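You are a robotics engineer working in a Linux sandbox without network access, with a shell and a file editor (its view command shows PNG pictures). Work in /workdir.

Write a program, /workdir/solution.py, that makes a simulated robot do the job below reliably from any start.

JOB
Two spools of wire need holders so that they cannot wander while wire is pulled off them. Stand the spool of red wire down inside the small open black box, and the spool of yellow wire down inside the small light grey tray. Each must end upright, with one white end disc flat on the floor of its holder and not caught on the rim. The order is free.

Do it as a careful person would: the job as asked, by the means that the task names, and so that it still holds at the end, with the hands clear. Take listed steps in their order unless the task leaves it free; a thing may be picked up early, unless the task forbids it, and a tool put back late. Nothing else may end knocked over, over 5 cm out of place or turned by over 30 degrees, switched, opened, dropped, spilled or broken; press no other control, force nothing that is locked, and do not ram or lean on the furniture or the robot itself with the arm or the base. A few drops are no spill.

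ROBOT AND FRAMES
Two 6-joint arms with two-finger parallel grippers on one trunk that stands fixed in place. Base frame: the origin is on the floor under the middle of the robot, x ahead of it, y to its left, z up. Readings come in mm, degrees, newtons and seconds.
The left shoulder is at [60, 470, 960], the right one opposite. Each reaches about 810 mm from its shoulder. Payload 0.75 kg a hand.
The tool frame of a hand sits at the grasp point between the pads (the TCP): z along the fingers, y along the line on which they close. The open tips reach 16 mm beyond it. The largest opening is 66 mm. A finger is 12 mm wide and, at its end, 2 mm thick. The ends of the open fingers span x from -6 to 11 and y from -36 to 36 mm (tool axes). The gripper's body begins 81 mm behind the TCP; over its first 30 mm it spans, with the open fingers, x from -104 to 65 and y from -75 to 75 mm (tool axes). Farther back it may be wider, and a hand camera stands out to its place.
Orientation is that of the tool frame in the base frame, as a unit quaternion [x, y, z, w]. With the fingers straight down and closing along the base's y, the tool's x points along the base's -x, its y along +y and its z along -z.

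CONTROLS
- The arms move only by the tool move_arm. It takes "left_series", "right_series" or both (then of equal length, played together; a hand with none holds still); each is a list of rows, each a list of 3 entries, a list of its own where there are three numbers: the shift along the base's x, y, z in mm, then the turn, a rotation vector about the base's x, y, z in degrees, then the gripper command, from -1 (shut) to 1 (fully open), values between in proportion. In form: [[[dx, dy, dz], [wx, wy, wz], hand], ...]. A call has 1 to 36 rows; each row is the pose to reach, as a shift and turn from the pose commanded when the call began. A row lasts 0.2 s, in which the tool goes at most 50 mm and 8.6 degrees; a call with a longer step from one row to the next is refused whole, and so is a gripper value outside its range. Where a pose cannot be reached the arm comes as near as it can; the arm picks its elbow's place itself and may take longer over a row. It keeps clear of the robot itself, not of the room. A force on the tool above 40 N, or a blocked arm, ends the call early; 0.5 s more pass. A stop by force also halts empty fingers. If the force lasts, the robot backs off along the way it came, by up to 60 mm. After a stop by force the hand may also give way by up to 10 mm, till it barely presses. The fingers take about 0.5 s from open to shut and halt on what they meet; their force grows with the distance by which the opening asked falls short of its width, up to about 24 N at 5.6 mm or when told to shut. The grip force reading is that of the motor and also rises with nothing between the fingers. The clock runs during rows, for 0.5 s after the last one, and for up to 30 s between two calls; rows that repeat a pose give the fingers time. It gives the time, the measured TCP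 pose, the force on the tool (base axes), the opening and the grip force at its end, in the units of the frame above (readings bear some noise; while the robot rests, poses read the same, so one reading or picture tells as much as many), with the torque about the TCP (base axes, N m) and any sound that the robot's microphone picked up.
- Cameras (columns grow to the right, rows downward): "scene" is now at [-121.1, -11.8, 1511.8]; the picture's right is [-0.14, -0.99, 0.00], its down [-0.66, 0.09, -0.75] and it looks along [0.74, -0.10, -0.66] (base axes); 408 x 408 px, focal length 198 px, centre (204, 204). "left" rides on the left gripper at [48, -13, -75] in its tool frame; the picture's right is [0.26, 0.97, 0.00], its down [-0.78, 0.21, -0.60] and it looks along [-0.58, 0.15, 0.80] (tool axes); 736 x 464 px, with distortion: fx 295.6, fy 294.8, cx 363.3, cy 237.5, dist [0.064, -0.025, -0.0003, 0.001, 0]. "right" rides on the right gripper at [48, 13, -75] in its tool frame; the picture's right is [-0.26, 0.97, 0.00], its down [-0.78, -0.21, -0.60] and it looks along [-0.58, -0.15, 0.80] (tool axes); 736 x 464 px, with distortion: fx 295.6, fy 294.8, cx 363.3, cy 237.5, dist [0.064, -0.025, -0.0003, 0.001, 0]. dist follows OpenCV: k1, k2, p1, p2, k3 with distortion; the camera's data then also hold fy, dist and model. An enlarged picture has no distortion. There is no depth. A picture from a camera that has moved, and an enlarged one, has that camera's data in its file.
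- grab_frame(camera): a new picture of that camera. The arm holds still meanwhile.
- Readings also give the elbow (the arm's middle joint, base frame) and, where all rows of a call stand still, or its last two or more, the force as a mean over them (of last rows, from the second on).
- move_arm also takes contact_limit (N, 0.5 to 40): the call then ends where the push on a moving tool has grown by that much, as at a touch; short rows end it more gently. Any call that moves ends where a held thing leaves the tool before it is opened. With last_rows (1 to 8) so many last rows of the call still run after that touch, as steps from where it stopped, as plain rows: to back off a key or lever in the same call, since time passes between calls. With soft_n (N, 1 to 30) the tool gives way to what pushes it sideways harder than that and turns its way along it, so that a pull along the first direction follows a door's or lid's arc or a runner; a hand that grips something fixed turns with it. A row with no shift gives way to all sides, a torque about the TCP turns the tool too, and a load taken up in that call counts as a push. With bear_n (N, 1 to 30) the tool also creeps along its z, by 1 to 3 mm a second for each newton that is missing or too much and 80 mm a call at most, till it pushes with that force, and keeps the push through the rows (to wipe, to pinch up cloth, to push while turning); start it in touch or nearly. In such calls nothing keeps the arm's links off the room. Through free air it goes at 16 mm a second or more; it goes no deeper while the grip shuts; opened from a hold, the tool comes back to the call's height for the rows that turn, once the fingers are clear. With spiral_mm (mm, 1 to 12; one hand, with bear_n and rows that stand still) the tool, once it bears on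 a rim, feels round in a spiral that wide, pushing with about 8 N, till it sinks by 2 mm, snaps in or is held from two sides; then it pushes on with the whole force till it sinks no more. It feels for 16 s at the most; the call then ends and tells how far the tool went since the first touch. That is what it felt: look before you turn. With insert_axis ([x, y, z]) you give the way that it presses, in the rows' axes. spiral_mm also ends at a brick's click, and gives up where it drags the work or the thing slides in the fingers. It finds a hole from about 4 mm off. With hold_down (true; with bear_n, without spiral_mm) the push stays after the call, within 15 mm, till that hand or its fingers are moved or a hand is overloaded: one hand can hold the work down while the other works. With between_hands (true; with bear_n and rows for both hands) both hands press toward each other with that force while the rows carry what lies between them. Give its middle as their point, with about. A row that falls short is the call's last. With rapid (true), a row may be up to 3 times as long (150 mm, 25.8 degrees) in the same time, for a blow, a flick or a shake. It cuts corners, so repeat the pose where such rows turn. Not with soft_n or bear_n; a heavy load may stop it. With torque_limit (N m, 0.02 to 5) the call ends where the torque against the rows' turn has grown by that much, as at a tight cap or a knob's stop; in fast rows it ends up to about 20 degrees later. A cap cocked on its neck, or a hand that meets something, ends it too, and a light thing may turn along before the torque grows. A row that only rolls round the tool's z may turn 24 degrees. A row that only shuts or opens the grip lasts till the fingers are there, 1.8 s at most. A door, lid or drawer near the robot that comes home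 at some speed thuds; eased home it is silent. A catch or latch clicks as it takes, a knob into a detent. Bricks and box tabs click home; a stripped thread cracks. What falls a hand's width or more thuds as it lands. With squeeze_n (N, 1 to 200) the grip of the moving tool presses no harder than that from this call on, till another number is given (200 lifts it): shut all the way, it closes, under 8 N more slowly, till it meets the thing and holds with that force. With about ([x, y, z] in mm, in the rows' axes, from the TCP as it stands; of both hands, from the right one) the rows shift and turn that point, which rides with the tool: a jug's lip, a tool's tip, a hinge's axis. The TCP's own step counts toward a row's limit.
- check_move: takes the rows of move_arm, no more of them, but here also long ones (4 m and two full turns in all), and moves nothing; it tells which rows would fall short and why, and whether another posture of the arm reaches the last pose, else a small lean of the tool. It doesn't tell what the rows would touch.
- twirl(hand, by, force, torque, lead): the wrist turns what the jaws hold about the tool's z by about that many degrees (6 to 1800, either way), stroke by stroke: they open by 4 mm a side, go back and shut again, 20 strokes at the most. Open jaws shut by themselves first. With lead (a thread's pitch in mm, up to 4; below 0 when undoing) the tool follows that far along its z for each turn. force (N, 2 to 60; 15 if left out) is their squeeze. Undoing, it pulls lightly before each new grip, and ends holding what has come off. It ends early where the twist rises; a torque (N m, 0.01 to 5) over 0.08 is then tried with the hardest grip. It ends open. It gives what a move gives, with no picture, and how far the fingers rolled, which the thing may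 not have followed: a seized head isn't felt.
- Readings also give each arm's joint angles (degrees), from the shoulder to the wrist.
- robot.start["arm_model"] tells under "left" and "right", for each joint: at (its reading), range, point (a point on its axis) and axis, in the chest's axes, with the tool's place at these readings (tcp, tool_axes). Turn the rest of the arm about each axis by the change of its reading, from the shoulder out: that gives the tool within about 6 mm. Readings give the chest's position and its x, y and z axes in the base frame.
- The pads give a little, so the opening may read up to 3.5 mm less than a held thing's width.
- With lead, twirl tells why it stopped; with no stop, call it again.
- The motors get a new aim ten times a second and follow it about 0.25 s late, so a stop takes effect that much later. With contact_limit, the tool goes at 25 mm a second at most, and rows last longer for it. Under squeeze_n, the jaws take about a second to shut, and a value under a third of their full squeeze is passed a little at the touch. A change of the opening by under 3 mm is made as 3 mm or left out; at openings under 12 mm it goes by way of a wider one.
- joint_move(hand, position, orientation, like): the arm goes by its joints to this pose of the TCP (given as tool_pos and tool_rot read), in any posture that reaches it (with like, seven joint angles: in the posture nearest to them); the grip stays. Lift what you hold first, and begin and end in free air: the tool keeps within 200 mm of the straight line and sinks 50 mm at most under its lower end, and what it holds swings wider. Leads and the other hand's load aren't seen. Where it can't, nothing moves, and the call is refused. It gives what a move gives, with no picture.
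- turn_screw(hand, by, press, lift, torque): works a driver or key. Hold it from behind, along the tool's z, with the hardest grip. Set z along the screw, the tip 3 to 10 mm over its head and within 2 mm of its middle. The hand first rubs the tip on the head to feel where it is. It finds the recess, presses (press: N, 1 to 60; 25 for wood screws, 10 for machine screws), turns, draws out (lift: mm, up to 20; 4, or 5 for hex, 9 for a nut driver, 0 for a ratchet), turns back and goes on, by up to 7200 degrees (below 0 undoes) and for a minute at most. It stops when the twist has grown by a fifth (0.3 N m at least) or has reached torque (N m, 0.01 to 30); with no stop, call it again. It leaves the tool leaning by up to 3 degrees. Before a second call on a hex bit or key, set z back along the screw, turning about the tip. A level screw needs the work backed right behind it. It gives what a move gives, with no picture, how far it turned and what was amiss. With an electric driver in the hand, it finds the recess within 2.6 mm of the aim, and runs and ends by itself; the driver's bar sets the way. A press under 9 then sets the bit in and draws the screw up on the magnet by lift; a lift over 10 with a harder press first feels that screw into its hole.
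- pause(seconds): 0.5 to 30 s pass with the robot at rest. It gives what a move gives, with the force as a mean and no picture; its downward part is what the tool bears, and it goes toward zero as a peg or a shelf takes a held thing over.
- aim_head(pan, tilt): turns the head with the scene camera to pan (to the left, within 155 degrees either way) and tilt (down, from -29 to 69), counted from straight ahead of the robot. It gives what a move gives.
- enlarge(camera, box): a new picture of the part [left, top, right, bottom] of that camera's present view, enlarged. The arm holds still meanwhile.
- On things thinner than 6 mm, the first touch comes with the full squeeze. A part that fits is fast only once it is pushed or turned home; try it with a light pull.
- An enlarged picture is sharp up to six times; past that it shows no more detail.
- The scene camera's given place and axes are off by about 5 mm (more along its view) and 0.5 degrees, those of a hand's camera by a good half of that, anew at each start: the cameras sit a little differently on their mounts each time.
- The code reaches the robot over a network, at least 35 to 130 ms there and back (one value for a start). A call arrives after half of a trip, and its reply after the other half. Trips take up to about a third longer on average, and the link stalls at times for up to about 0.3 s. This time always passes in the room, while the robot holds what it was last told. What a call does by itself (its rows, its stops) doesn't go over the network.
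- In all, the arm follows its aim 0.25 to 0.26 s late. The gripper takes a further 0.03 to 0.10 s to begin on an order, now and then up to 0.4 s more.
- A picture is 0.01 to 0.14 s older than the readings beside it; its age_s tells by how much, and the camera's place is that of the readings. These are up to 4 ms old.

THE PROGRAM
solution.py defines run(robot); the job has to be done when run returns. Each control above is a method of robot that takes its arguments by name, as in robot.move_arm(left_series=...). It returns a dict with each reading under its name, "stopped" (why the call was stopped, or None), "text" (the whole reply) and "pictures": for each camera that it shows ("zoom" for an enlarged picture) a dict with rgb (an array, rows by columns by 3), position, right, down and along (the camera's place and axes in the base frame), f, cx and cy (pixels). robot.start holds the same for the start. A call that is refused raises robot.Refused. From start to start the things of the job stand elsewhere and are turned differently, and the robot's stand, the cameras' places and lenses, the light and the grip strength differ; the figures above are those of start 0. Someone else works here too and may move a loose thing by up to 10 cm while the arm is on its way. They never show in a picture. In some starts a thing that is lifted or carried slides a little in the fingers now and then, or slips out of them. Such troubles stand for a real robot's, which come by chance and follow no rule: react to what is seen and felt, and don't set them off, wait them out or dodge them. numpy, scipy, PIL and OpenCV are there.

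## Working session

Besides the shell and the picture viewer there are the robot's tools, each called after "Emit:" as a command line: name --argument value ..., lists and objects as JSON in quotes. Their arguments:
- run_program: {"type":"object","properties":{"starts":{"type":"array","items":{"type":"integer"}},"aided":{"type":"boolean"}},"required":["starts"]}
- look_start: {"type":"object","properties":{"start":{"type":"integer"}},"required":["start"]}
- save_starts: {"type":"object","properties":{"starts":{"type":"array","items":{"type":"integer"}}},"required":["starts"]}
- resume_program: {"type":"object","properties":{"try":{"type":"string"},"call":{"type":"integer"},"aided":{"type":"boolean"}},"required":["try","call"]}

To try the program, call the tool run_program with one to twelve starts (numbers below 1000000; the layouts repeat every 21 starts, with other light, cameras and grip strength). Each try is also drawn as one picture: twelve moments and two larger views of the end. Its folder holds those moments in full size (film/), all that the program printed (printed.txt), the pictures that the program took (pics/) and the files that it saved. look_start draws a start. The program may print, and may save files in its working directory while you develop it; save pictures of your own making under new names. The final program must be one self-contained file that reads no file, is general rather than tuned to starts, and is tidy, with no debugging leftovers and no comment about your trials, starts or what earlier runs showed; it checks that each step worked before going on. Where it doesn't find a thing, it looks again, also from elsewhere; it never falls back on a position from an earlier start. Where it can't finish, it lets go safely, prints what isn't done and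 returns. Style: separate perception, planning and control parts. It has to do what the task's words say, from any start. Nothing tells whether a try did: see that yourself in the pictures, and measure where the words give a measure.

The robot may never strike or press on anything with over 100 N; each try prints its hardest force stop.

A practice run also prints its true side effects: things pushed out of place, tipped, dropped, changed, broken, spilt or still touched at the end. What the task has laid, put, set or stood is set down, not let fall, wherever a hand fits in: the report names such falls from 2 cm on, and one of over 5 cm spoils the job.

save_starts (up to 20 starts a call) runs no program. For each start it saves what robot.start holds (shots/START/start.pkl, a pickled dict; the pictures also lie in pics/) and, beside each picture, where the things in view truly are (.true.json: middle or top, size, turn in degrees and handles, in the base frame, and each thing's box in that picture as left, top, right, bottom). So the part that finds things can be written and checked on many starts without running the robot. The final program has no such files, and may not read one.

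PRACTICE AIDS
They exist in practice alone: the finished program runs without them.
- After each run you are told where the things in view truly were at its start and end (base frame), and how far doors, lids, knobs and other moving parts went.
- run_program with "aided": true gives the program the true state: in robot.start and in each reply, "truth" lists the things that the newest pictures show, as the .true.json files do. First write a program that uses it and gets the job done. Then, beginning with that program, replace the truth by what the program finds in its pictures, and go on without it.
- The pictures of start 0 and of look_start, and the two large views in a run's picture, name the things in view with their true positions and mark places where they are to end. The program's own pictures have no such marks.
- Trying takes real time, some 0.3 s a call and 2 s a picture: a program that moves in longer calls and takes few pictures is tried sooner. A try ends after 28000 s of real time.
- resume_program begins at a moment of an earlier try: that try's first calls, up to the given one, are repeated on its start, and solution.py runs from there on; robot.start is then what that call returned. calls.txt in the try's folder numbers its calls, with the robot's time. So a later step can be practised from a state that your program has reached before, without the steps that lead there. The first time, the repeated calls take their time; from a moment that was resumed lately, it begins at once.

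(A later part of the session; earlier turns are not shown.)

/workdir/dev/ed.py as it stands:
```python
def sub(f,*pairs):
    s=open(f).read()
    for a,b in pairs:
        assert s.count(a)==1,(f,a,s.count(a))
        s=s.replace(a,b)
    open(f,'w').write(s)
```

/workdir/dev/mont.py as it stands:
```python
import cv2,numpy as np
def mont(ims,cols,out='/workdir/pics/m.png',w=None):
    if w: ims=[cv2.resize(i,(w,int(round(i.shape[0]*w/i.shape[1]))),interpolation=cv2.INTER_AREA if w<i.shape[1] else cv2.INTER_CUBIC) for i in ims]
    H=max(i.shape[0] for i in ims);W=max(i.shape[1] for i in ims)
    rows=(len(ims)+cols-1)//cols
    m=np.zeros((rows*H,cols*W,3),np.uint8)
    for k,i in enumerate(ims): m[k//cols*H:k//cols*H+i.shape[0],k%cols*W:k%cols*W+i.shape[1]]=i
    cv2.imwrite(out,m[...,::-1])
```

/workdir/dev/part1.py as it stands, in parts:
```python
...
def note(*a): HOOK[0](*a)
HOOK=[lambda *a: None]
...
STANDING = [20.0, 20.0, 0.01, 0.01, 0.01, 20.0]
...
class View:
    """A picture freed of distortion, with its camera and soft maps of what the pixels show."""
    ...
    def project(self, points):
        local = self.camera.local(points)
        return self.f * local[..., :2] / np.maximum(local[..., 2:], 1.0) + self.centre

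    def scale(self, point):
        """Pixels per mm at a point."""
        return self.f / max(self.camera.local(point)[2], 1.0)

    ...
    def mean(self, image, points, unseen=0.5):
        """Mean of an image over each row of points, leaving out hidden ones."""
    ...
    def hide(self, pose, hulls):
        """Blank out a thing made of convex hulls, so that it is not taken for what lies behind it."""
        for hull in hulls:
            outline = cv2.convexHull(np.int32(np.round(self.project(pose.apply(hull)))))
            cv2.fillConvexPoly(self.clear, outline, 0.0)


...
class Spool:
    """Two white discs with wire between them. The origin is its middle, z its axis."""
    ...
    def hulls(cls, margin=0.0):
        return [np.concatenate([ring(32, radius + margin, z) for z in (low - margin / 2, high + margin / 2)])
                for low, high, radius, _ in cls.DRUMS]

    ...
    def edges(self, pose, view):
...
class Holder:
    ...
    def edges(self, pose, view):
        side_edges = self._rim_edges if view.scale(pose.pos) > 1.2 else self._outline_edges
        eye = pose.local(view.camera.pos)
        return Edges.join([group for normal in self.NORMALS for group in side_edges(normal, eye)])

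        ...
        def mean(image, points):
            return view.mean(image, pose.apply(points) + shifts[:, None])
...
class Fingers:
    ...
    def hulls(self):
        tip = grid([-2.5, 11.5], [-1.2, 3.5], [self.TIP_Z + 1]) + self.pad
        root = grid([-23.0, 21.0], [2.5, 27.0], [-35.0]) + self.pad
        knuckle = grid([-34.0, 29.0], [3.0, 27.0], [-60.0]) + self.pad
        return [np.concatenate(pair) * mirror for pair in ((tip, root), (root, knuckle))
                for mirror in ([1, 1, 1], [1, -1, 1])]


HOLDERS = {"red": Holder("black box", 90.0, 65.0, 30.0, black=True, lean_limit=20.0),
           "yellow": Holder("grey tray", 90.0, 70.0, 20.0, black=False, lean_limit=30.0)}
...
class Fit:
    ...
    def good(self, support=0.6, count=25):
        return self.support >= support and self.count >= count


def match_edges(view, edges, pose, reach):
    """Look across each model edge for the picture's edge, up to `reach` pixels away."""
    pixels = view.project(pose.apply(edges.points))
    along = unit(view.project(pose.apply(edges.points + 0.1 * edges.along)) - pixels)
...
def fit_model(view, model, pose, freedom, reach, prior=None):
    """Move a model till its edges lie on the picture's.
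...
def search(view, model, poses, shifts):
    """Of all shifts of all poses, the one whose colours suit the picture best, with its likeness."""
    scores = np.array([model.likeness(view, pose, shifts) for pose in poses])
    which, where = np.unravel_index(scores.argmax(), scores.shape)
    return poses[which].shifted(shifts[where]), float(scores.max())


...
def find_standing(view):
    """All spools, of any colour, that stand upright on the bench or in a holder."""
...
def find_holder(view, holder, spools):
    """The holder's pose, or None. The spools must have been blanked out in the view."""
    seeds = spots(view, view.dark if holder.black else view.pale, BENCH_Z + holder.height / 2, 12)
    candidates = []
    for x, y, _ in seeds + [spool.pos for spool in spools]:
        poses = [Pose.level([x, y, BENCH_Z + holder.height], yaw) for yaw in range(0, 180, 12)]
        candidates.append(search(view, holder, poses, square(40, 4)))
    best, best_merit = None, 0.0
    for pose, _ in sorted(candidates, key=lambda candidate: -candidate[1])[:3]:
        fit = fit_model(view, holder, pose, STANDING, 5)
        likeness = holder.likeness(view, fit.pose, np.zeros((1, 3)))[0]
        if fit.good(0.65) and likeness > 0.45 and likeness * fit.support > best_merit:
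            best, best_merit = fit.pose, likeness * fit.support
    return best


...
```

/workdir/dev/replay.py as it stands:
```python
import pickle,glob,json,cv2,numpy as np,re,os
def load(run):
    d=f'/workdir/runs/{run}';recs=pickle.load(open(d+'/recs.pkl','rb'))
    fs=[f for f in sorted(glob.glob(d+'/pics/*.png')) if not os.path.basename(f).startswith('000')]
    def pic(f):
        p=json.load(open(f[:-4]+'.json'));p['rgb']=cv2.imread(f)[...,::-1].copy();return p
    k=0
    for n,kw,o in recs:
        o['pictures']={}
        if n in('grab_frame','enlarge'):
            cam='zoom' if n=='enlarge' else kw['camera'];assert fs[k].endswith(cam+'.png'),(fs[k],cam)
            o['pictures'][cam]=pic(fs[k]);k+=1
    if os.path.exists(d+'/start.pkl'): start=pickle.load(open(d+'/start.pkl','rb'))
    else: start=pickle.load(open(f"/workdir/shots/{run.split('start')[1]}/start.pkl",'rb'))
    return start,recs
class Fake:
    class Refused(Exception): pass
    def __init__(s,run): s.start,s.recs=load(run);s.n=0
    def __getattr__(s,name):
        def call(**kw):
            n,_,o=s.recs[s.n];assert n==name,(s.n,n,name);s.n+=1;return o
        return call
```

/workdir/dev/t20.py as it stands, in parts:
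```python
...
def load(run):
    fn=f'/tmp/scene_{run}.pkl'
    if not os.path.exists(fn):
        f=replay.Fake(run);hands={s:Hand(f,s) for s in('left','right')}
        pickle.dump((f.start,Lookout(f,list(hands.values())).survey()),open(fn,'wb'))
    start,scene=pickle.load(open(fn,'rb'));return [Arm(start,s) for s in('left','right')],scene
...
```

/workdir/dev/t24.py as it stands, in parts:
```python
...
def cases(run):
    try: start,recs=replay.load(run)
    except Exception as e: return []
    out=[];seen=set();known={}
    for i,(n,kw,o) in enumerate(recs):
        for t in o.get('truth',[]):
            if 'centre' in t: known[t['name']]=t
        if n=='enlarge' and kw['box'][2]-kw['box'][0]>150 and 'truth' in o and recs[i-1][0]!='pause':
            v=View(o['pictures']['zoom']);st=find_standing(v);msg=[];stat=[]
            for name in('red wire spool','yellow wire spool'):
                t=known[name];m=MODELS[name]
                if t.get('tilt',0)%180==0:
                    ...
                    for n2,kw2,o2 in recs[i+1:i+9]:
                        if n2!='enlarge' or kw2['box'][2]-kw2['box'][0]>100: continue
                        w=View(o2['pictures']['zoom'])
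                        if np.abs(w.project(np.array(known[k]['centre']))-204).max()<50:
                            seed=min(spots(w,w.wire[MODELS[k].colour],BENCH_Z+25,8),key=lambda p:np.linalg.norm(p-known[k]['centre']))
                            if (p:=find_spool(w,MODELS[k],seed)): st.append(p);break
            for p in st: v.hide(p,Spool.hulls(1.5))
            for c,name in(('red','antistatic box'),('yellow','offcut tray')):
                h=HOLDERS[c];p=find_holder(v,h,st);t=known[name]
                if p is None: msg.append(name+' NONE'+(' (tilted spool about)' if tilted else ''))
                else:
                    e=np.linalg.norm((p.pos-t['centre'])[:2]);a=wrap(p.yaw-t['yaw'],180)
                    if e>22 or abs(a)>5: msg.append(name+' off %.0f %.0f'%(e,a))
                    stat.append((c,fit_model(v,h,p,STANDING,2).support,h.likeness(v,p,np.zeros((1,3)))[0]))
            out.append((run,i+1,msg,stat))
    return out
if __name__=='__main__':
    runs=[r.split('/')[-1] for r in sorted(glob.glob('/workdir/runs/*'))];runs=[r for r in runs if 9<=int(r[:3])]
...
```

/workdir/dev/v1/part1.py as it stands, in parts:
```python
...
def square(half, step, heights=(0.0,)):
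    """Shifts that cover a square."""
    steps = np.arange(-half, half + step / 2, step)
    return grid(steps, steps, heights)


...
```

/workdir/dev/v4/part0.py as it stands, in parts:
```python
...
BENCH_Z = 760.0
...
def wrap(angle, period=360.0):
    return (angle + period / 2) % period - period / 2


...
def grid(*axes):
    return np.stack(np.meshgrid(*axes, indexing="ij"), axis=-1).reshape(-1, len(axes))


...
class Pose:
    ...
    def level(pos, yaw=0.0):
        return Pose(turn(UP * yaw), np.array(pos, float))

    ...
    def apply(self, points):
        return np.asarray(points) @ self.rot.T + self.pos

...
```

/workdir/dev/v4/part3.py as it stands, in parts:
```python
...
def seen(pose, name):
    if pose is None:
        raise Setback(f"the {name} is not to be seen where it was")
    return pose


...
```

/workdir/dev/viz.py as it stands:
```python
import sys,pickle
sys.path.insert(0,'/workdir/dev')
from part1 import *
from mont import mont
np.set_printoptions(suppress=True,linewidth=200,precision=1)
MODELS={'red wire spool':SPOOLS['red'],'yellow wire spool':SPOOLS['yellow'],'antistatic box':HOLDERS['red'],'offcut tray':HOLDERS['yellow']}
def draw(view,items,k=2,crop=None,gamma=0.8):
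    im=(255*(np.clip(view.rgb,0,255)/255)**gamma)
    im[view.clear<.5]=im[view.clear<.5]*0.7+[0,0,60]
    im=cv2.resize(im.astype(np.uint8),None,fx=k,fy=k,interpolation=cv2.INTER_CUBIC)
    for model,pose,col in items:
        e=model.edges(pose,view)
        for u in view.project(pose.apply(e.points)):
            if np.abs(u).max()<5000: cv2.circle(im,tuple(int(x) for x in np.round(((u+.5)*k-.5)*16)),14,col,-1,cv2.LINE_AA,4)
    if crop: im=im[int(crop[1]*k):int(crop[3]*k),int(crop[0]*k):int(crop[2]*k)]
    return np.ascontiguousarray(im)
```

View /workdir/pics/m.png

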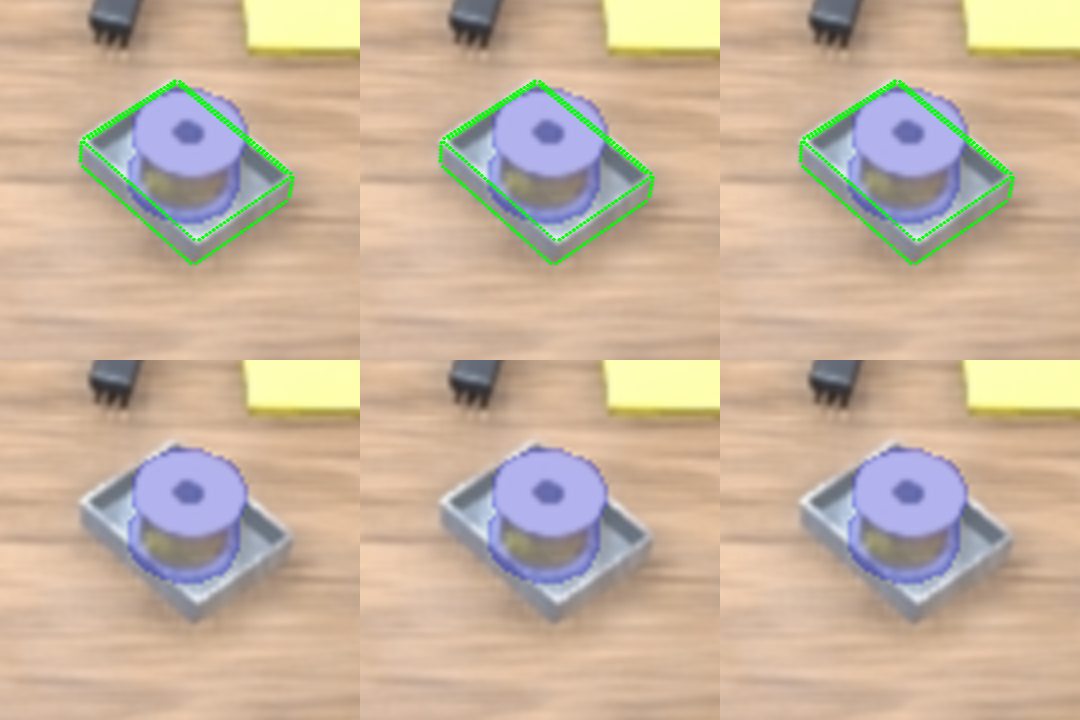

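```bash
cd /workdir/dev; python3 - <<'E'
from ed import sub
sub('part1.py',
('''    candidates = []
    for x, y, _ in seeds + [spool.pos for spool in spools]:
        poses = [Pose.level([x, y, BENCH_Z + holder.height], yaw) for yaw in range(0, 180, 12)]
        candidates.append(search(view, holder, poses, square(40, 4)))
    best, best_merit = None, 0.0
    for pose, _ in sorted(candidates, key=lambda candidate: -candidate[1])[:3]:
        fit = fit_model(view, holder, pose, STANDING, 5)
        likeness = holder.likeness(view, fit.pose, np.zeros((1, 3)))[0]
''','''    best, best_merit = None, 0.0
    for x, y, _ in seeds + [spool.pos for spool in spools]:
        poses = [Pose.level([x, y, BENCH_Z + holder.height], yaw) for yaw in range(0, 180, 12)]
        fit = fit_model(view, holder, search(view, holder, poses, square(40, 4))[0], STANDING, 5)
        likeness = holder.likeness(view, fit.pose, np.zeros((1, 3)))[0]
        note('holder candidate', fit, likeness)
'''))
sub('t24.py',
("h=HOLDERS[c];p=find_holder(v,h,st);t=known[name]\n","""h=HOLDERS[c];cand=[];HOOK[0]=lambda *a: cand.append(a);p=find_holder(v,h,st);t=known[name]
                wrong=[(a[1].support,a[2],a[1].count,a[1].pose.pos[:2].round()) for a in cand if a[2]>0.45 and a[1].count>=25 and np.linalg.norm((a[1].pose.pos-t['centre'])[:2])>45]
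                if wrong and max(w[0] for w in wrong)>0.6: msg.append((name,'rival',max(wrong,key=lambda w:w[0])))
"""))
E
time OMP_NUM_THREADS=1 timeout 575 python3 t24.py | cut -c1-200
```

```text
220 overviews
('009_start25', 5, [('antistatic box', 'rival', (np.float64(0.7028985507246377), np.float32(0.58714044), 97, array([728., 438.])))])
('009_start25', 22, [('antistatic box', 'rival', (np.float64(0.7028985507246377), np.float32(0.58698666), 97, array([728., 438.])))])
('009_start25', 48, [('antistatic box', 'rival', (np.float64(0.6956521739130435), np.float32(0.5884971), 96, array([728., 438.])))])
('009_start25', 74, [('antistatic box', 'rival', (np.float64(0.7028985507246377), np.float32(0.58874893), 97, array([728., 438.])))])
('010_start21', 33, [('offcut tray', 'rival', (np.float64(0.6176470588235294), np.float32(0.75274724), 84, array([605., 296.])))])
('010_start26', 31, [('offcut tray', 'rival', (np.float64(0.6176470588235294), np.float32(0.7096696), 84, array([560., 297.])))])
('010_start29', 5, [('antistatic box', 'rival', (np.float64(0.7318840579710145), np.float32(0.6027203), 101, array([754., 436.]))), ('offcut tray', 'rival', (np.float64(0.6029411764705882), np.float32
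('010_start29', 37, [('antistatic box', 'rival', (np.float64(0.7101449275362319), np.float32(0.60052985), 98, array([754., 436.])))])
('010_start29', 54, [('antistatic box', 'rival', (np.float64(0.717391304347826), np.float32(0.6039409), 99, array([754., 437.]))), ('offcut tray', 'rival', (np.float64(0.6029411764705882), np.float32(
('010_start29', 73, [('antistatic box', 'rival', (np.float64(0.7246376811594203), np.float32(0.6037079), 100, array([754., 436.]))), ('offcut tray', 'rival', (np.float64(0.6102941176470589), np.float3
('010_start29', 101, [('antistatic box', 'rival', (np.float64(0.717391304347826), np.float32(0.598751), 99, array([754., 436.])))])
('011_start22', 27, [('offcut tray', 'rival', (np.float64(0.6102941176470589), np.float32(0.723057), 83, array([557., 342.])))])
('011_start24', 5, [('antistatic box', 'rival', (np.float64(0.706766917293233), np.float32(0.5758578), 94, array([722., 444.])))])
('011_start24', 27, [('antistatic box', 'rival', (np.float64(0.6992481203007519), np.float32(0.57855153), 93, array([722., 444.])))])
('011_start24', 49, [('antistatic box', 'rival', (np.float64(0.6940298507462687), np.float32(0.5746283), 93, array([722., 444.])))])
('011_start24', 66, [('antistatic box', 'rival', (np.float64(0.6917293233082706), np.float32(0.5766311), 92, array([722., 445.])))])
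('011_start24', 92, [('antistatic box', 'rival', (np.float64(0.7037037037037037), np.float32(0.5771648), 95, array([722., 444.])))])
('011_start27', 5, [('antistatic box', 'rival', (np.float64(0.7101449275362319), np.float32(0.5930882), 98, array([725., 423.])))])
('011_start27', 15, [('antistatic box', 'rival', (np.float64(0.717391304347826), np.float32(0.5934227), 99, array([725., 423.])))])
('011_start27', 37, [('antistatic box', 'rival', (np.float64(0.7101449275362319), np.float32(0.59222406), 98, array([725., 423.])))])
('011_start27', 76, [('antistatic box', 'rival', (np.float64(0.717391304347826), np.float32(0.59601265), 99, array([725., 423.])))])
('011_start27', 126, [('antistatic box', 'rival', (np.float64(0.717391304347826), np.float32(0.59530514), 99, array([725., 423.])))])
('011_start27', 136, [('antistatic box', 'rival', (np.float64(0.717391304347826), np.float32(0.5941144), 99, array([725., 423.])))])
('011_start27', 146, [('antistatic box', 'rival', (np.float64(0.717391304347826), np.float32(0.593125), 99, array([725., 423.])))])
('011_start27', 156, [('antistatic box', 'rival', (np.float64(0.7246376811594203), np.float32(0.59403497), 100, array([725., 423.])))])
('011_start27', 166, [('antistatic box', 'rival', (np.float64(0.7101449275362319), np.float32(0.59502596), 98, array([725., 423.])))])
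('011_start27', 176, [('antistatic box', 'rival', (np.float64(0.7101449275362319), np.float32(0.59110755), 98, array([725., 423.])))])
('011_start27', 187, [('antistatic box', 'rival', (np.float64(0.7101449275362319), np.float32(0.59454024), 98, array([725., 423.])))])
('011_start27', 197, [('antistatic box', 'rival', (np.float64(0.717391304347826), np.float32(0.5961653), 99, array([725., 423.])))])
('011_start27', 208, [('antistatic box', 'rival', (np.float64(0.717391304347826), np.float32(0.5946219), 99, array([725., 423.])))])
('011_start27', 218, [('antistatic box', 'rival', (np.float64(0.7101449275362319), np.float32(0.5951674), 98, array([725., 423.])))])
('011_start27', 228, [('antistatic box', 'rival', (np.float64(0.717391304347826), np.float32(0.5926021), 99, array([725., 423.])))])
('011_start47', 30, [('offcut tray', 'rival', (np.float64(0.693069306930693), np.float32(0.7132393), 70, array([560., 286.])))])
('011_start51', 5, [('offcut tray', 'rival', (np.float64(0.6029411764705882), np.float32(0.75058687), 82, array([556., 278.])))])
('011_start51', 15, [('offcut tray', 'rival', (np.float64(0.6029411764705882), np.float32(0.74977815), 82, array([557., 278.])))])
('011_start51', 54, [('offcut tray', 'rival', (np.float64(0.6029411764705882), np.float32(0.7501211), 82, array([556., 278.])))])
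('011_start51', 95, [('offcut tray', 'rival', (np.float64(0.6397058823529411), np.float32(0.7491578), 87, array([556., 278.])))])
('012_start27', 5, [('antistatic box', 'rival', (np.float64(0.7101449275362319), np.float32(0.5995759), 98, array([725., 423.])))])
('012_start43', 5, [('antistatic box', 'rival', (np.float64(0.7028985507246377), np.float32(0.5865535), 97, array([755., 447.]))), ('offcut tray', 'rival', (np.float64(0.6102941176470589), np.float32(
('012_start44', 5, [('antistatic box', 'rival', (np.float64(0.7028985507246377), np.float32(0.6365852), 97, array([738., 433.])))])
('013_start27', 5, [('antistatic box', 'rival', (np.float64(0.7101449275362319), np.float32(0.59099954), 98, array([724., 423.])))])
('013_start27', 27, [('antistatic box', 'rival', (np.float64(0.717391304347826), np.float32(0.59240156), 99, array([724., 423.])))])
('013_start27', 48, [('antistatic box', 'rival', (np.float64(0.7101449275362319), np.float32(0.5950373), 98, array([724., 423.])))])
('013_start27', 66, [('antistatic box', 'rival', (np.float64(0.717391304347826), np.float32(0.5913938), 99, array([724., 423.])))])
('013_start27', 92, [('antistatic box', 'rival', (np.float64(0.717391304347826), np.float32(0.5896724), 99, array([724., 423.])))])
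('013_start27', 95, [('antistatic box', 'rival', (np.float64(0.717391304347826), np.float32(0.5948912), 99, array([724., 423.])))])
('014_start43', 5, [('antistatic box', 'rival', (np.float64(0.6811594202898551), np.float32(0.5765956), 94, array([755., 447.]))), ('offcut tray', 'rival', (np.float64(0.6176470588235294), np.float32(
('014_start43', 15, [('antistatic box', 'rival', (np.float64(0.6811594202898551), np.float32(0.576914), 94, array([754., 447.])))])
('014_start43', 40, [('antistatic box', 'rival', (np.float64(0.6666666666666666), np.float32(0.5539254), 92, array([755., 446.])))])
('014_start43', 67, [('antistatic box', 'rival', (np.float64(0.6811594202898551), np.float32(0.5019471), 94, array([754., 444.])))])
('014_start43', 93, [('antistatic box', 'rival', (np.float64(0.6811594202898551), np.float32(0.56078523), 94, array([754., 447.])))])
('014_start43', 96, [('antistatic box', 'rival', (np.float64(0.6884057971014492), np.float32(0.57756853), 95, array([754., 447.])))])
('014_start44', 5, [('antistatic box', 'rival', (np.float64(0.7028985507246377), np.float32(0.63593596), 97, array([738., 433.])))])
('014_start44', 24, [('antistatic box', 'rival', (np.float64(0.7028985507246377), np.float32(0.6325562), 97, array([738., 433.])))])
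('014_start44', 52, [('antistatic box', 'rival', (np.float64(0.7028985507246377), np.float32(0.633548), 97, array([738., 433.])))])
('014_start44', 78, [('antistatic box', 'rival', (np.float64(0.7028985507246377), np.float32(0.6331951), 97, array([738., 433.]))), ('offcut tray', 'rival', (np.float64(0.6323529411764706), np.float32
('015_start48', 5, [('antistatic box', 'rival', (np.float64(0.7028985507246377), np.float32(0.6359917), 97, array([717., 424.])))])
('015_start48', 15, [('antistatic box', 'rival', (np.float64(0.7028985507246377), np.float32(0.63658285), 97, array([717., 424.])))])
('015_start48', 40, [('antistatic box', 'rival', (np.float64(0.7101449275362319), np.float32(0.63840926), 98, array([717., 424.])))])
('015_start48', 60, [('antistatic box', 'rival', (np.float64(0.6956521739130435), np.float32(0.6361939), 96, array([717., 424.])))])
('015_start48', 80, [('antistatic box', 'rival', (np.float64(0.7028985507246377), np.float32(0.64532304), 97, array([717., 424.])))])
('015_start48', 101, [('antistatic box', 'rival', (np.float64(0.7101449275362319), np.float32(0.633973), 98, array([717., 424.])))])
('015_start48', 124, [('antistatic box', 'rival', (np.float64(0.7028985507246377), np.float32(0.63890815), 97, array([717., 424.])))])
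('015_start48', 154, [('antistatic box', 'rival', (np.float64(0.7101449275362319), np.float32(0.64035004), 98, array([717., 424.])))])
('015_start48', 181, [('antistatic box', 'rival', (np.float64(0.7101449275362319), np.float32(0.64656806), 98, array([717., 424.])))])
('015_start68', 31, [('offcut tray', 'rival', (np.float64(0.625), np.float32(0.7448178), 85, array([556., 285.])))])
('015_start68', 59, [('offcut tray', 'rival', (np.float64(0.6176470588235294), np.float32(0.7440343), 84, array([556., 285.])))])
('016_start90', 5, [('antistatic box', 'rival', (np.float64(0.7028985507246377), np.float32(0.61852604), 97, array([708., 417.])))])
('016_start90', 27, [('antistatic box', 'rival', (np.float64(0.7101449275362319), np.float32(0.6203968), 98, array([708., 417.])))])
('016_start90', 50, [('antistatic box', 'rival', (np.float64(0.7028985507246377), np.float32(0.61954063), 97, array([708., 417.])))])
('016_start90', 76, [('antistatic box', 'rival', (np.float64(0.7028985507246377), np.float32(0.6170949), 97, array([708., 417.])))])
('016_start90', 79, [('antistatic box', 'rival', (np.float64(0.717391304347826), np.float32(0.62170553), 99, array([708., 417.])))])
('017_start85', 5, [('antistatic box', 'rival', (np.float64(0.7391304347826086), np.float32(0.6144068), 102, array([753., 440.]))), ('offcut tray', 'rival', (np.float64(0.7205882352941176), np.float32
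('017_start85', 15, [('antistatic box', 'rival', (np.float64(0.7246376811594203), np.float32(0.6156776), 100, array([753., 440.]))), ('offcut tray', 'rival', (np.float64(0.6985294117647058), np.float3
('017_start85', 38, [('antistatic box', 'rival', (np.float64(0.7246376811594203), np.float32(0.6165642), 100, array([753., 440.]))), ('offcut tray', 'rival', (np.float64(0.7132352941176471), np.float3
('017_start85', 74, [('antistatic box', 'rival', (np.float64(0.7608695652173914), np.float32(0.6270455), 105, array([753., 440.]))), ('offcut tray', 'rival', (np.float64(0.6838235294117647), np.float3
('017_start85', 95, [('antistatic box', 'rival', (np.float64(0.7391304347826086), np.float32(0.62134045), 102, array([753., 440.]))), ('offcut tray', 'rival', (np.float64(0.6838235294117647), np.float
('017_start85', 121, [('antistatic box', 'rival', (np.float64(0.7391304347826086), np.float32(0.6216888), 102, array([753., 440.]))), ('offcut tray', 'rival', (np.float64(0.7205882352941176), np.float
('017_start85', 124, [('antistatic box', 'rival', (np.float64(0.7391304347826086), np.float32(0.616484), 102, array([753., 440.]))), ('offcut tray', 'rival', (np.float64(0.7352941176470589), np.float3
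('017_start87', 5, [('antistatic box', 'rival', (np.float64(0.7401574803149606), np.float32(0.5870734), 94, array([717., 444.])))])
('017_start87', 27, [('antistatic box', 'rival', (np.float64(0.8088235294117647), np.float32(0.5252476), 55, array([717., 504.])))])
('017_start87', 30, [('antistatic box', 'rival', (np.float64(0.7401574803149606), np.float32(0.5890444), 94, array([717., 444.])))])
('017_start88', 5, [('antistatic box', 'rival', (np.float64(0.717391304347826), np.float32(0.62228996), 99, array([706., 410.])))])
('017_start88', 27, [('antistatic box', 'rival', (np.float64(0.7101449275362319), np.float32(0.6236323), 98, array([706., 409.])))])
('017_start88', 50, [('antistatic box', 'rival', (np.float64(0.7101449275362319), np.float32(0.61940086), 98, array([706., 410.])))])
('017_start88', 61, [('antistatic box', 'rival', (np.float64(0.7028985507246377), np.float32(0.6219634), 97, array([706., 409.])))])
('017_start88', 72, [('antistatic box', 'rival', (np.float64(0.7101449275362319), np.float32(0.62255394), 98, array([706., 409.])))])
('017_start88', 83, [('antistatic box', 'rival', (np.float64(0.717391304347826), np.float32(0.6209451), 99, array([706., 410.])))])
('017_start88', 94, [('antistatic box', 'rival', (np.float64(0.7028985507246377), np.float32(0.6222315), 97, array([706., 409.])))])
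('017_start88', 105, [('antistatic box', 'rival', (np.float64(0.7101449275362319), np.float32(0.6211247), 98, array([706., 410.])))])
('017_start88', 116, [('antistatic box', 'rival', (np.float64(0.7028985507246377), np.float32(0.620836), 97, array([706., 409.])))])
('017_start88', 127, [('antistatic box', 'rival', (np.float64(0.7028985507246377), np.float32(0.62317884), 97, array([706., 409.])))])
('017_start88', 138, [('antistatic box', 'rival', (np.float64(0.7101449275362319), np.float32(0.6194461), 98, array([706., 409.])))])
('017_start88', 149, [('antistatic box', 'rival', (np.float64(0.7101449275362319), np.float32(0.62210226), 98, array([706., 409.])))])
('017_start88', 160, [('antistatic box', 'rival', (np.float64(0.7028985507246377), np.float32(0.62112457), 97, array([706., 409.])))])
('017_start88', 171, [('antistatic box', 'rival', (np.float64(0.7101449275362319), np.float32(0.62151855), 98, array([706., 409.])))])
('017_start88', 182, [('antistatic box', 'rival', (np.float64(0.7028985507246377), np.float32(0.6215667), 97, array([706., 409.])))])
('017_start88', 193, [('antistatic box', 'rival', (np.float64(0.7028985507246377), np.float32(0.6198586), 97, array([706., 410.])))])
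('017_start88', 204, [('antistatic box', 'rival', (np.float64(0.7028985507246377), np.float32(0.6206925), 97, array([706., 409.])))])
('017_start93', 84, [('antistatic box', 'rival', (np.float64(0.7028985507246377), np.float32(0.49099323), 97, array([754., 385.])))])
('017_start93', 87, [('antistatic box', 'rival', (np.float64(0.7028985507246377), np.float32(0.4898072), 97, array([754., 385.])))])
('018_start87', 5, [('antistatic box', 'rival', (np.float64(0.746031746031746), np.float32(0.60114336), 94, array([716., 444.])))])
('018_start87', 15, [('antistatic box', 'rival', (np.float64(0.7401574803149606), np.float32(0.5964442), 94, array([716., 444.])))])
('018_start87', 37, [('antistatic box', 'rival', (np.float64(0.753968253968254), np.float32(0.6008462), 95, array([716., 444.])))])
('018_start87', 64, [('antistatic box', 'rival', (np.float64(0.746031746031746), np.float32(0.59696925), 94, array([716., 444.])))])
('018_start87', 67, [('antistatic box', 'rival', (np.float64(0.7619047619047619), np.float32(0.6012945), 96, array([716., 444.])))])
('018_start88', 5, [('antistatic box', 'rival', (np.float64(0.7028985507246377), np.float32(0.65193725), 97, array([706., 410.]))), ('offcut tray', 'rival', (np.float64(0.625), np.float32(0.6932921), 
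('018_start88', 27, [('antistatic box', 'rival', (np.float64(0.7101449275362319), np.float32(0.6512384), 98, array([705., 410.]))), ('offcut tray', 'rival', (np.float64(0.6102941176470589), np.float32
('018_start88', 51, [('antistatic box', 'rival', (np.float64(0.7101449275362319), np.float32(0.65028536), 98, array([706., 410.]))), ('offcut tray', 'rival', (np.float64(0.6397058823529411), np.float3
('018_start88', 77, [('antistatic box', 'rival', (np.float64(0.7101449275362319), np.float32(0.65179425), 98, array([705., 410.]))), ('offcut tray', 'rival', (np.float64(0.6029411764705882), np.float3
('018_start88', 80, [('antistatic box', 'rival', (np.float64(0.7101449275362319), np.float32(0.6504089), 98, array([705., 410.]))), ('offcut tray', 'rival', (np.float64(0.6470588235294118), np.float32
('019_start86', 5, [('antistatic box', 'rival', (np.float64(0.7028985507246377), np.float32(0.5953941), 97, array([723., 419.])))])
('019_start86', 29, [('antistatic box', 'rival', (np.float64(0.717391304347826), np.float32(0.5893077), 99, array([723., 419.])))])
('019_start86', 52, [('antistatic box', 'rival', (np.float64(0.7101449275362319), np.float32(0.60006696), 98, array([723., 419.])))])
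('019_start86', 75, [('antistatic box', 'rival', (np.float64(0.7028985507246377), np.float32(0.6009355), 97, array([723., 419.])))])
('019_start86', 105, [('antistatic box', 'rival', (np.float64(0.7101449275362319), np.float32(0.59750545), 98, array([723., 418.])))])
('019_start86', 108, [('antistatic box', 'rival', (np.float64(0.7028985507246377), np.float32(0.59963137), 97, array([723., 418.])))])
('019_start91', 5, [('offcut tray', 'rival', (np.float64(0.6323529411764706), np.float32(0.7378782), 86, array([560., 325.])))])
('019_start91', 83, [('offcut tray', 'rival', (np.float64(0.6323529411764706), np.float32(0.7399543), 86, array([560., 325.])))])
('020_start63', 5, [('offcut tray', 'rival', (np.float64(0.6323529411764706), np.float32(0.7476733), 86, array([610., 303.])))])
('020_start63', 15, [('offcut tray', 'rival', (np.float64(0.6029411764705882), np.float32(0.74981946), 82, array([609., 303.])))])
('020_start63', 68, [('offcut tray', 'rival', (np.float64(0.625), np.float32(0.7471888), 85, array([609., 303.])))])
('021_start65', 5, [('antistatic box', 'rival', (np.float64(0.7246376811594203), np.float32(0.54072833), 100, array([705., 379.])))])
('021_start65', 35, [('antistatic box', 'rival', (np.float64(0.7246376811594203), np.float32(0.54438955), 100, array([705., 379.])))])
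('021_start65', 61, [('antistatic box', 'rival', (np.float64(0.7463768115942029), np.float32(0.5438768), 103, array([705., 379.])))])
('021_start66', 5, [('antistatic box', 'rival', (np.float64(0.8857142857142857), np.float32(0.5370456), 93, array([726., 460.])))])
('021_start66', 15, [('antistatic box', 'rival', (np.float64(0.9150943396226415), np.float32(0.54020923), 97, array([726., 460.])))])
('021_start66', 41, [('antistatic box', 'rival', (np.float64(0.8679245283018868), np.float32(0.53626645), 92, array([726., 460.])))])
('021_start66', 69, [('antistatic box', 'rival', (np.float64(0.8761904761904762), np.float32(0.5394486), 92, array([726., 460.])))])
('021_start67', 5, [('antistatic box', 'rival', (np.float64(0.7101449275362319), np.float32(0.5877759), 98, array([727., 416.])))])
('021_start67', 31, [('antistatic box', 'rival', (np.float64(0.7101449275362319), np.float32(0.58841693), 98, array([727., 416.])))])
('021_start67', 49, [('antistatic box', 'rival', (np.float64(0.7101449275362319), np.float32(0.59068966), 98, array([727., 416.])))])
('021_start67', 75, [('antistatic box', 'rival', (np.float64(0.7028985507246377), np.float32(0.589535), 97, array([727., 416.])))])
('021_start69', 5, [('antistatic box', 'rival', (np.float64(0.7028985507246377), np.float32(0.6169106), 97, array([716., 424.]))), ('offcut tray', 'rival', (np.float64(0.6764705882352942), np.float32(
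('021_start69', 23, [('antistatic box', 'rival', (np.float64(0.7028985507246377), np.float32(0.6198476), 97, array([716., 424.]))), ('offcut tray', 'rival', (np.float64(0.6911764705882353), np.float32
('021_start69', 33, [('antistatic box', 'rival', (np.float64(0.6884057971014492), np.float32(0.6193225), 95, array([716., 424.]))), ('offcut tray', 'rival', (np.float64(0.6838235294117647), np.float32
('021_start69', 51, [('antistatic box', 'rival', (np.float64(0.7028985507246377), np.float32(0.6181519), 97, array([716., 424.]))), ('offcut tray', 'rival', (np.float64(0.6544117647058824), np.float32
('021_start69', 69, [('antistatic box', 'rival', (np.float64(0.7101449275362319), np.float32(0.6226247), 98, array([716., 424.]))), ('offcut tray', 'rival', (np.float64(0.7132352941176471), np.float32
('021_start69', 87, [('antistatic box', 'rival', (np.float64(0.7028985507246377), np.float32(0.6201809), 97, array([716., 424.]))), ('offcut tray', 'rival', (np.float64(0.6911764705882353), np.float32
('021_start69', 113, [('antistatic box', 'rival', (np.float64(0.7028985507246377), np.float32(0.62211275), 97, array([716., 424.]))), ('offcut tray', 'rival', (np.float64(0.6985294117647058), np.float
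('021_start69', 139, [('antistatic box', 'rival', (np.float64(0.6956521739130435), np.float32(0.62066865), 96, array([716., 424.]))), ('offcut tray', 'rival', (np.float64(0.7352941176470589), np.float
('021_start73', 5, [('antistatic box', 'rival', (np.float64(0.811965811965812), np.float32(0.6199595), 95, array([710., 448.])))])
('021_start73', 31, [('antistatic box', 'rival', (np.float64(0.7948717948717948), np.float32(0.61171186), 93, array([710., 448.])))])
('021_start73', 57, [('antistatic box', 'rival', (np.float64(0.8034188034188035), np.float32(0.61840135), 94, array([710., 448.])))])
('021_start84', 32, [('offcut tray', 'rival', (np.float64(0.625), np.float32(0.7382468), 85, array([616., 297.])))])
('021_start89', 5, [('offcut tray', 'rival', (np.float64(0.6397058823529411), np.float32(0.75818825), 87, array([563., 292.])))])
('021_start89', 31, [('offcut tray', 'rival', (np.float64(0.6323529411764706), np.float32(0.7579274), 86, array([563., 292.])))])
('021_start94', 5, [('antistatic box', 'rival', (np.float64(0.8333333333333334), np.float32(0.57096857), 95, array([734., 456.])))])
('021_start94', 15, [('antistatic box', 'rival', (np.float64(0.831858407079646), np.float32(0.5699528), 94, array([734., 456.])))])
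('021_start94', 41, [('antistatic box', 'rival', (np.float64(0.8421052631578947), np.float32(0.56966054), 96, array([734., 456.])))])
('021_start94', 68, [('antistatic box', 'rival', (np.float64(0.831858407079646), np.float32(0.5650424), 94, array([733., 456.])))])
red [0.71, 0.71, 0.72, 0.73, 0.74, 0.75] [0.65, 0.68, 0.68, 0.7, 0.7, 0.71]
yellow [0.85, 0.86, 0.88, 0.88, 0.89, 0.92] [0.58, 0.61, 0.61, 0.63, 0.63, 0.64]
real	5m54.767s
user	11m24.827s
sys	0m5.322s
```

```bash
cd /workdir/dev; python3 - <<'E'
from ed import sub
s=open('t24.py').read()
import re
a=s.index("                wrong=[");b=s.index("                if p is None")
s=s[:a]+"""                dump.append((run,i+1,c,t,o['pictures']['zoom'],list(st),[(a[1],float(a[2])) for a in cand if a[2]>0.35 and a[1].support>0.45]))
"""+s[b:]
s=s.replace("out=[];seen=set();known={}","out=[];seen=set();known={};dump=[]").replace("    return out\nif","    pickle.dump(dump,open(f'/tmp/hd/{run}.pkl','wb'))\n    return out\nif")
open('t24.py','w').write(s)
E
mkdir -p /tmp/hd; time OMP_NUM_THREADS=1 timeout 575 python3 t24.py | cut -c1-200 | tail -20
```

```text
220 overviews
red [0.71, 0.71, 0.72, 0.73, 0.74, 0.75] [0.65, 0.68, 0.68, 0.7, 0.7, 0.71]
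yellow [0.85, 0.86, 0.88, 0.88, 0.89, 0.92] [0.58, 0.61, 0.61, 0.63, 0.63, 0.64]
real	5m56.316s
user	11m32.302s
sys	0m4.378s
```

```bash
cd /workdir/dev; cat > t27.py <<'E'
from viz import *
import glob,pickle
D=sum((pickle.load(open(f,'rb')) for f in sorted(glob.glob('/tmp/hd/*.pkl'))),[])
rows={'red':[],'yellow':[]}
for run,i,c,t,pic,st,cand in D:
    v=View(pic)
    for p in st: v.hide(p,Spool.hulls(1.5))
    h=HOLDERS[c];T=[];W=[];seen=[]
    for f,l in cand:
        if any(np.linalg.norm(f.pose.pos-q)<1 for q in seen): continue
        seen.append(f.pose.pos)
        e=h.edges(f.pose,v);_,_,strength,vis=match_edges(v,e,f.pose,2.0)
        tot=(e.weight*vis).sum()
        # worst side
        found,normals,strength,vis=match_edges(v,e,f.pose,2.0);miss=np.abs(((v.project(f.pose.apply(e.points))-found)*normals).sum(1))
        hit=(strength>0.3)&(miss<1.2);sides=[]
        for n in h.NORMALS:
            k=vis&(e.weight==1)&(np.abs(e.across-n).sum(1)<1e-6);sides.append((hit[k].sum()+2)/(k.sum()+2))
        inner=v.mean(v.blue,f.pose.apply(grid(np.arange(-36,37,6.),np.arange(-24,25,6.),[-h.height/2]))[None])[0]
        feat=(f.support,l,f.support*l,f.merit/tot,f.merit/tot*l,min(sides),min(sides)*l,inner)
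        d=np.linalg.norm((f.pose.pos-t['centre'])[:2])
        if d<22 and abs(wrap(f.pose.yaw-t['yaw'],180))<5: T.append(feat)
        elif d>45: W.append(feat)
    rows[c].append((run,i,max(T,key=lambda f:f[2]),np.array(W) if W else np.zeros((1,8))))
names='support likeness sup*like merit/n merit/n*like worstside worst*like inner'.split()
for c,R in rows.items():
    print(c)
    for k,n in enumerate(names):
        t=np.array([r[2][k] for r in R]);w=np.array([r[3][:,k].max() for r in R])
        print('  %-13s true min %.2f p5 %.2f med %.2f | rival max %.2f p95 %.2f | margin min %.2f p5 %.2f'%(n,t.min(),np.percentile(t,5),np.median(t),w.max(),np.percentile(w,95),(t-w).min(),np.percentile(t-w,5)))
E
python3 t27.py
```

```text
red
  support       true min 0.71 p5 0.82 med 1.00 | rival max 0.92 p95 0.80 | margin min -0.02 p5 0.11
  likeness      true min 0.65 p5 0.74 med 0.85 | rival max 0.65 p95 0.64 | margin min 0.03 p5 0.18
  sup*like      true min 0.50 p5 0.60 med 0.83 | rival max 0.50 p95 0.47 | margin min 0.11 p5 0.27
  merit/n       true min 0.30 p5 0.37 med 0.55 | rival max 0.42 p95 0.35 | margin min 0.05 p5 0.11
  merit/n*like  true min 0.21 p5 0.28 med 0.47 | rival max 0.23 p95 0.20 | margin min 0.09 p5 0.15
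  worstside     true min 0.07 p5 0.60 med 1.00 | rival max 0.89 p95 0.45 | margin min -0.17 p5 0.26
  worst*like    true min 0.06 p5 0.42 med 0.83 | rival max 0.39 p95 0.27 | margin min -0.08 p5 0.29
  inner         true min 0.29 p5 0.35 med 0.44 | rival max 1.36 p95 0.96 | margin min -0.94 p5 -0.53
yellow
  support       true min 0.85 p5 0.93 med 1.00 | rival max 0.75 p95 0.73 | margin min 0.22 p5 0.26
  likeness      true min 0.58 p5 0.67 med 0.88 | rival max 0.77 p95 0.75 | margin min -0.14 p5 -0.05
  sup*like      true min 0.54 p5 0.64 med 0.88 | rival max 0.57 p95 0.49 | margin min 0.09 p5 0.24
  merit/n       true min 0.42 p5 0.52 med 0.61 | rival max 0.23 p95 0.22 | margin min 0.26 p5 0.30
  merit/n*like  true min 0.31 p5 0.38 med 0.53 | rival max 0.12 p95 0.09 | margin min 0.21 p5 0.32
  worstside     true min 0.41 p5 0.84 med 1.00 | rival max 0.24 p95 0.21 | margin min 0.34 p5 0.66
  worst*like    true min 0.36 p5 0.57 med 0.88 | rival max 0.19 p95 0.15 | margin min 0.30 p5 0.49
  inner         true min 0.73 p5 0.77 med 1.14 | rival max 1.59 p95 1.55 | margin min -0.82 p5 -0.66
```

```bash
cd /workdir/dev; cat >> t27.py <<'E'
R=sorted(rows['red'],key=lambda r:r[2][4])[:12];ims=[]
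for r in R:
    print(r[0],r[1],np.array2string(np.array(r[2]),precision=2),'rival %.2f'%r[3][:,4].max())
    run,i,c,t,pic,st,cand=[d for d in D if d[:3]==(r[0],r[1],'red')][0]
    v=View(pic)
    f=max((x for x in cand if np.linalg.norm((x[0].pose.pos-t['centre'])[:2])<22),key=lambda x:x[0].support*x[1])[0]
    u=v.project(np.array(t['centre'])).astype(int)
    ims.append(draw(v,[(HOLDERS['red'],f.pose,(0,255,0))],k=3,crop=(u[0]-40,u[1]-40,u[0]+40,u[1]+40)))
mont(ims,4)
E
python3 t27.py | tail -12
```

```text
017_start92 99 [0.76 0.7  0.53 0.3  0.21 0.3  0.21 0.42] rival 0.00
017_start92 96 [0.76 0.7  0.53 0.3  0.21 0.3  0.21 0.42] rival 0.00
015_start68 59 [0.73 0.68 0.5  0.32 0.22 0.24 0.16 0.42] rival 0.00
015_start68 31 [0.74 0.68 0.51 0.32 0.22 0.24 0.16 0.42] rival 0.00
010_start29 37 [0.71 0.77 0.55 0.33 0.25 0.07 0.06 0.36] rival 0.13
010_start29 101 [0.72 0.77 0.55 0.33 0.26 0.07 0.06 0.36] rival 0.14
010_start29 73 [0.71 0.77 0.55 0.34 0.26 0.07 0.06 0.36] rival 0.14
010_start29 54 [0.75 0.77 0.58 0.34 0.26 0.11 0.09 0.36] rival 0.14
015_start71 59 [0.81 0.74 0.6  0.36 0.27 0.36 0.27 0.42] rival 0.00
021_start65 61 [0.93 0.77 0.72 0.35 0.27 0.81 0.62 0.35] rival 0.18
021_start65 35 [0.92 0.77 0.71 0.35 0.27 0.81 0.62 0.35] rival 0.18
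015_start71 33 [0.81 0.74 0.6  0.37 0.28 0.36 0.27 0.42] rival 0.00
```

View /workdir/pics/m.png

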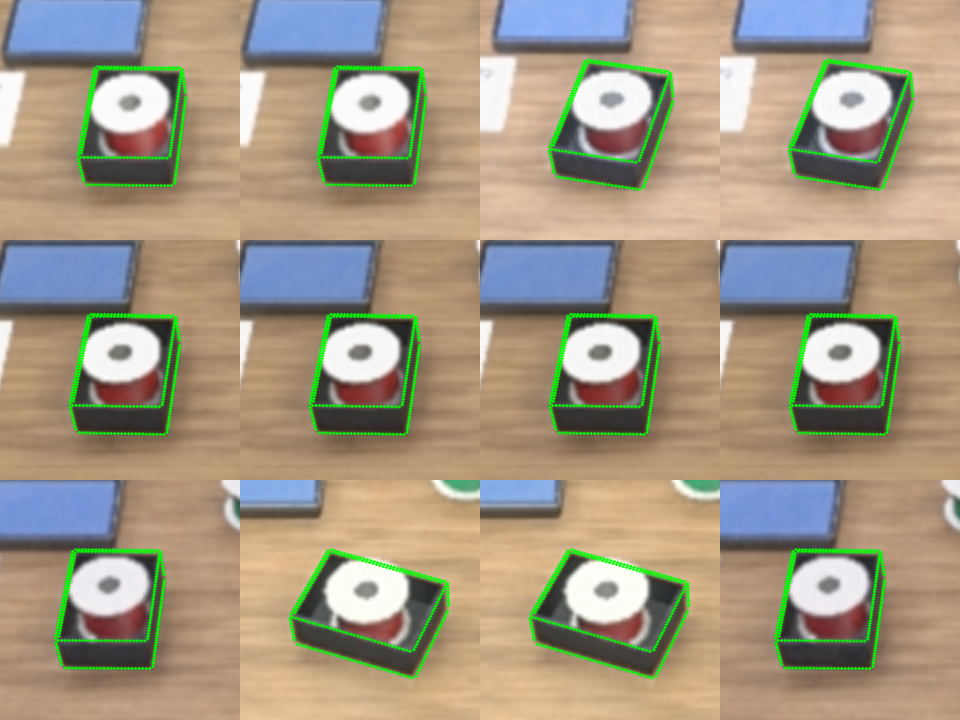

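```bash
cd /workdir/dev; cat > t28.py <<'E'
from viz import *
import glob,pickle
D=sum((pickle.load(open(f,'rb')) for f in sorted(glob.glob('/tmp/hd/*.pkl'))),[])
for name,fn in (('merit*like',lambda f,l:f.merit*l),('merit/main*like',lambda f,l:f.merit*f.support/f.count*l),('merit/main*like^2',lambda f,l:f.merit*f.support/f.count*l*l),('merit/main*like^3',lambda f,l:f.merit*f.support/f.count*l**3)):
  for col in HOLDERS:
    T=[];W=[]
    for run,i,c,t,pic,st,cand in D:
        if c!=col: continue
        a=[(fn(f,l),np.linalg.norm((f.pose.pos-t['centre'])[:2]),abs(wrap(f.pose.yaw-t['yaw'],180))) for f,l in cand if f.good(0.55) and l>0.45]
        T.append(max(s for s,d,y in a if d<22 and y<5));W.append(max([s for s,d,y in a if d>=22 or y>=5],default=1e-3))
    T,W=np.array(T),np.array(W);print('%-18s %-7s true min %.2f rival max %.2f p90 %.2f worst ratio %.2f'%(name,col,T.min(),W.max(),np.percentile(W,90),(T/W).min()))
E
python3 t28.py
```

```text
merit*like         red     true min 28.51 rival max 40.08 p90 37.55 worst ratio 1.15
merit*like         yellow  true min 41.90 rival max 19.77 p90 11.83 worst ratio 2.73
merit/main*like    red     true min 0.26 rival max 0.32 p90 0.29 worst ratio 1.42
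merit/main*like    yellow  true min 0.40 rival max 0.17 p90 0.09 worst ratio 3.31
merit/main*like^2  red     true min 0.18 rival max 0.20 p90 0.18 worst ratio 1.84
merit/main*like^2  yellow  true min 0.26 rival max 0.12 p90 0.06 worst ratio 3.70
merit/main*like^3  red     true min 0.13 rival max 0.12 p90 0.11 worst ratio 2.16
merit/main*like^3  yellow  true min 0.15 rival max 0.09 p90 0.05 worst ratio 3.86
```

```bash
cd /workdir/dev; python3 - <<'E'
from ed import sub
sub('part1.py',
('''        return self.support >= support and self.count >= count
''','''        return self.support >= support and self.count >= count

    @property
    def merit_per_point(self):
        return self.merit * self.support / max(self.count, 1)
'''),
('''    best, best_merit = None, 0.0
    for x, y, _ in seeds''','''    best, best_score = None, 0.12
    for x, y, _ in seeds'''),
('''        if fit.good(0.65) and likeness > 0.45 and likeness * fit.support > best_merit:
            best, best_merit = fit.pose, likeness * fit.support
''','''        score = fit.merit_per_point * likeness ** 2
        if fit.good(0.55) and score > best_score:
            best, best_score = fit.pose, score
'''))
E
sed -n '/^def find_spool/,/^def head_first/p;/^def find_holder/,/^@dataclass/p;/^def read_view/,/^def track_spool/p' part1.py
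cat > t29.py <<'E'
"""offline: holders in every head zoom of middle size and in hand views of a survey; wrong finds when the holder is out of view"""
import sys,glob,time,os,pickle
from viz import *
import replay
from multiprocessing import Pool
def cases(run):
    try: start,recs=replay.load(run)
    except Exception as e: return []
    out=[];known={}
    for i,(n,kw,o) in enumerate(recs):
        for t in o.get('truth',[]):
            if 'centre' in t: known[t['name']]=t
        if n=='enlarge' and 85<kw['box'][2]-kw['box'][0]<=150 and 'truth' in o:
            v=View(o['pictures']['zoom']);st=find_standing(v)
            for p in st: v.hide(p,Spool.hulls(1.5))
            for c,name in(('red','antistatic box'),('yellow','offcut tray')):
                t=known[name];inview=np.abs(v.project(np.array(t['centre']))-204).max()<170
                p=find_holder(v,HOLDERS[c],st)
                e=None if p is None else round(np.linalg.norm((p.pos-t['centre'])[:2]))
                out.append((run,i+1,c,bool(inview),e,round(v.scale(np.array(t['centre'])),2)))
    return out
if __name__=='__main__':
    runs=[r.split('/')[-1] for r in sorted(glob.glob('/workdir/runs/*'))];runs=[r for r in runs if 9<=int(r[:3])]
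    with Pool(2) as P: R=sum(P.map(cases,runs,1),[])
    print(len(R))
    for r in R:
        if (r[3] and r[4] is None) or (r[4] or 0)>22: print(r)
E
OMP_NUM_THREADS=1 timeout 500 python3 t29.py | tail -30
```

```text
def find_spool(view, model, place):
    """The pose of this spool near a place, standing, leaning or lying, or None.

    An upright pose is always tried, since a holder's wall may hide so much that the colours mislead.
    """
    pose, _ = search(view, model, attitudes(place), square(24, 4))
    guesses = (search(view, model, attitudes(pose.pos), square(4, 2))[0],
               search_edges(view, model, [Pose.level(pose.pos)], square(20, 2)))
    fit = max((fit_model(view, model, guess, AT_KNOWN_HEIGHT, 4) for guess in guesses), key=lambda fit: fit.merit)
    likeness = model.likeness(view, fit.pose, np.zeros((1, 3)))[0]
    note('spool', view, model, fit, pose)
    note('  likeness', likeness, 'wire', model.wire_share(view, fit.pose), 'tilt', fit.pose.tilt, 'around', model.wire_share(view, fit.pose, Spool.NOTHING))
    stands_out = model.wire_share(view, fit.pose, Spool.NOTHING) < 0.1
    if not (fit.good(0.5 if stands_out else 0.68) and likeness > 0.4 and model.wire_share(view, fit.pose) > 0.2):
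        return None
    pose = fit.pose if fit.pose.tilt <= 90 else fit.pose.flipped()
    rot = np.eye(3) if pose.tilt < 9 else pose.rot
    sight = pose.pos - view.camera.pos
    return Pose(rot, pose.pos + sight * (BENCH_Z + Spool.hang(rot) - pose.pos[2]) / sight[2])


def head_first(spool, last):
def find_holder(view, holder, spools):
    """The holder's pose, or None. The spools must have been blanked out in the view."""
    seeds = spots(view, view.dark if holder.black else view.pale, BENCH_Z + holder.height / 2, 12)
    best, best_score = None, 0.12
    for x, y, _ in seeds + [spool.pos for spool in spools]:
        poses = [Pose.level([x, y, BENCH_Z + holder.height], yaw) for yaw in range(0, 180, 12)]
        fit = fit_model(view, holder, search(view, holder, poses, square(40, 4))[0], STANDING, 5)
        likeness = holder.likeness(view, fit.pose, np.zeros((1, 3)))[0]
        note('holder candidate', fit, likeness)
        score = fit.merit_per_point * likeness ** 2
        if fit.good(0.55) and score > best_score:
            best, best_score = fit.pose, score
    return best


@dataclass
def read_view(scene, view, closer):
    """Add to the scene what it lacks and this view shows. `closer` gives a closer view of a point."""
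    standing = find_standing(view)
    for colour, model in SPOOLS.items():
        seeds = [pose.pos for pose in standing if model.wire_share(view, pose) > 0.2]
        seeds += spots(view, view.wire[colour], BENCH_Z + 25, 6)
        for seed in seeds:
            if colour not in scene.spools and (pose := find_spool(closer(seed), model, seed)):
                scene.spools[colour] = pose
    for pose in standing:
        if all(np.linalg.norm(pose.pos - known.pos) > 45 for known in scene.other_spools(None)):
            scene.others.append(pose)
    spools = standing + [pose for pose in scene.spools.values() if pose.tilt > 1]
    for pose in spools:
        view.hide(pose, Spool.hulls(1.5))
    for colour, holder in HOLDERS.items():
        if colour not in scene.holders and (pose := find_holder(view, holder, spools)):
            scene.holders[colour] = pose


def track_spool(view, model, pose, tool, known):
184
('011_start46', 79, 'yellow', True, None, np.float64(0.48))
```

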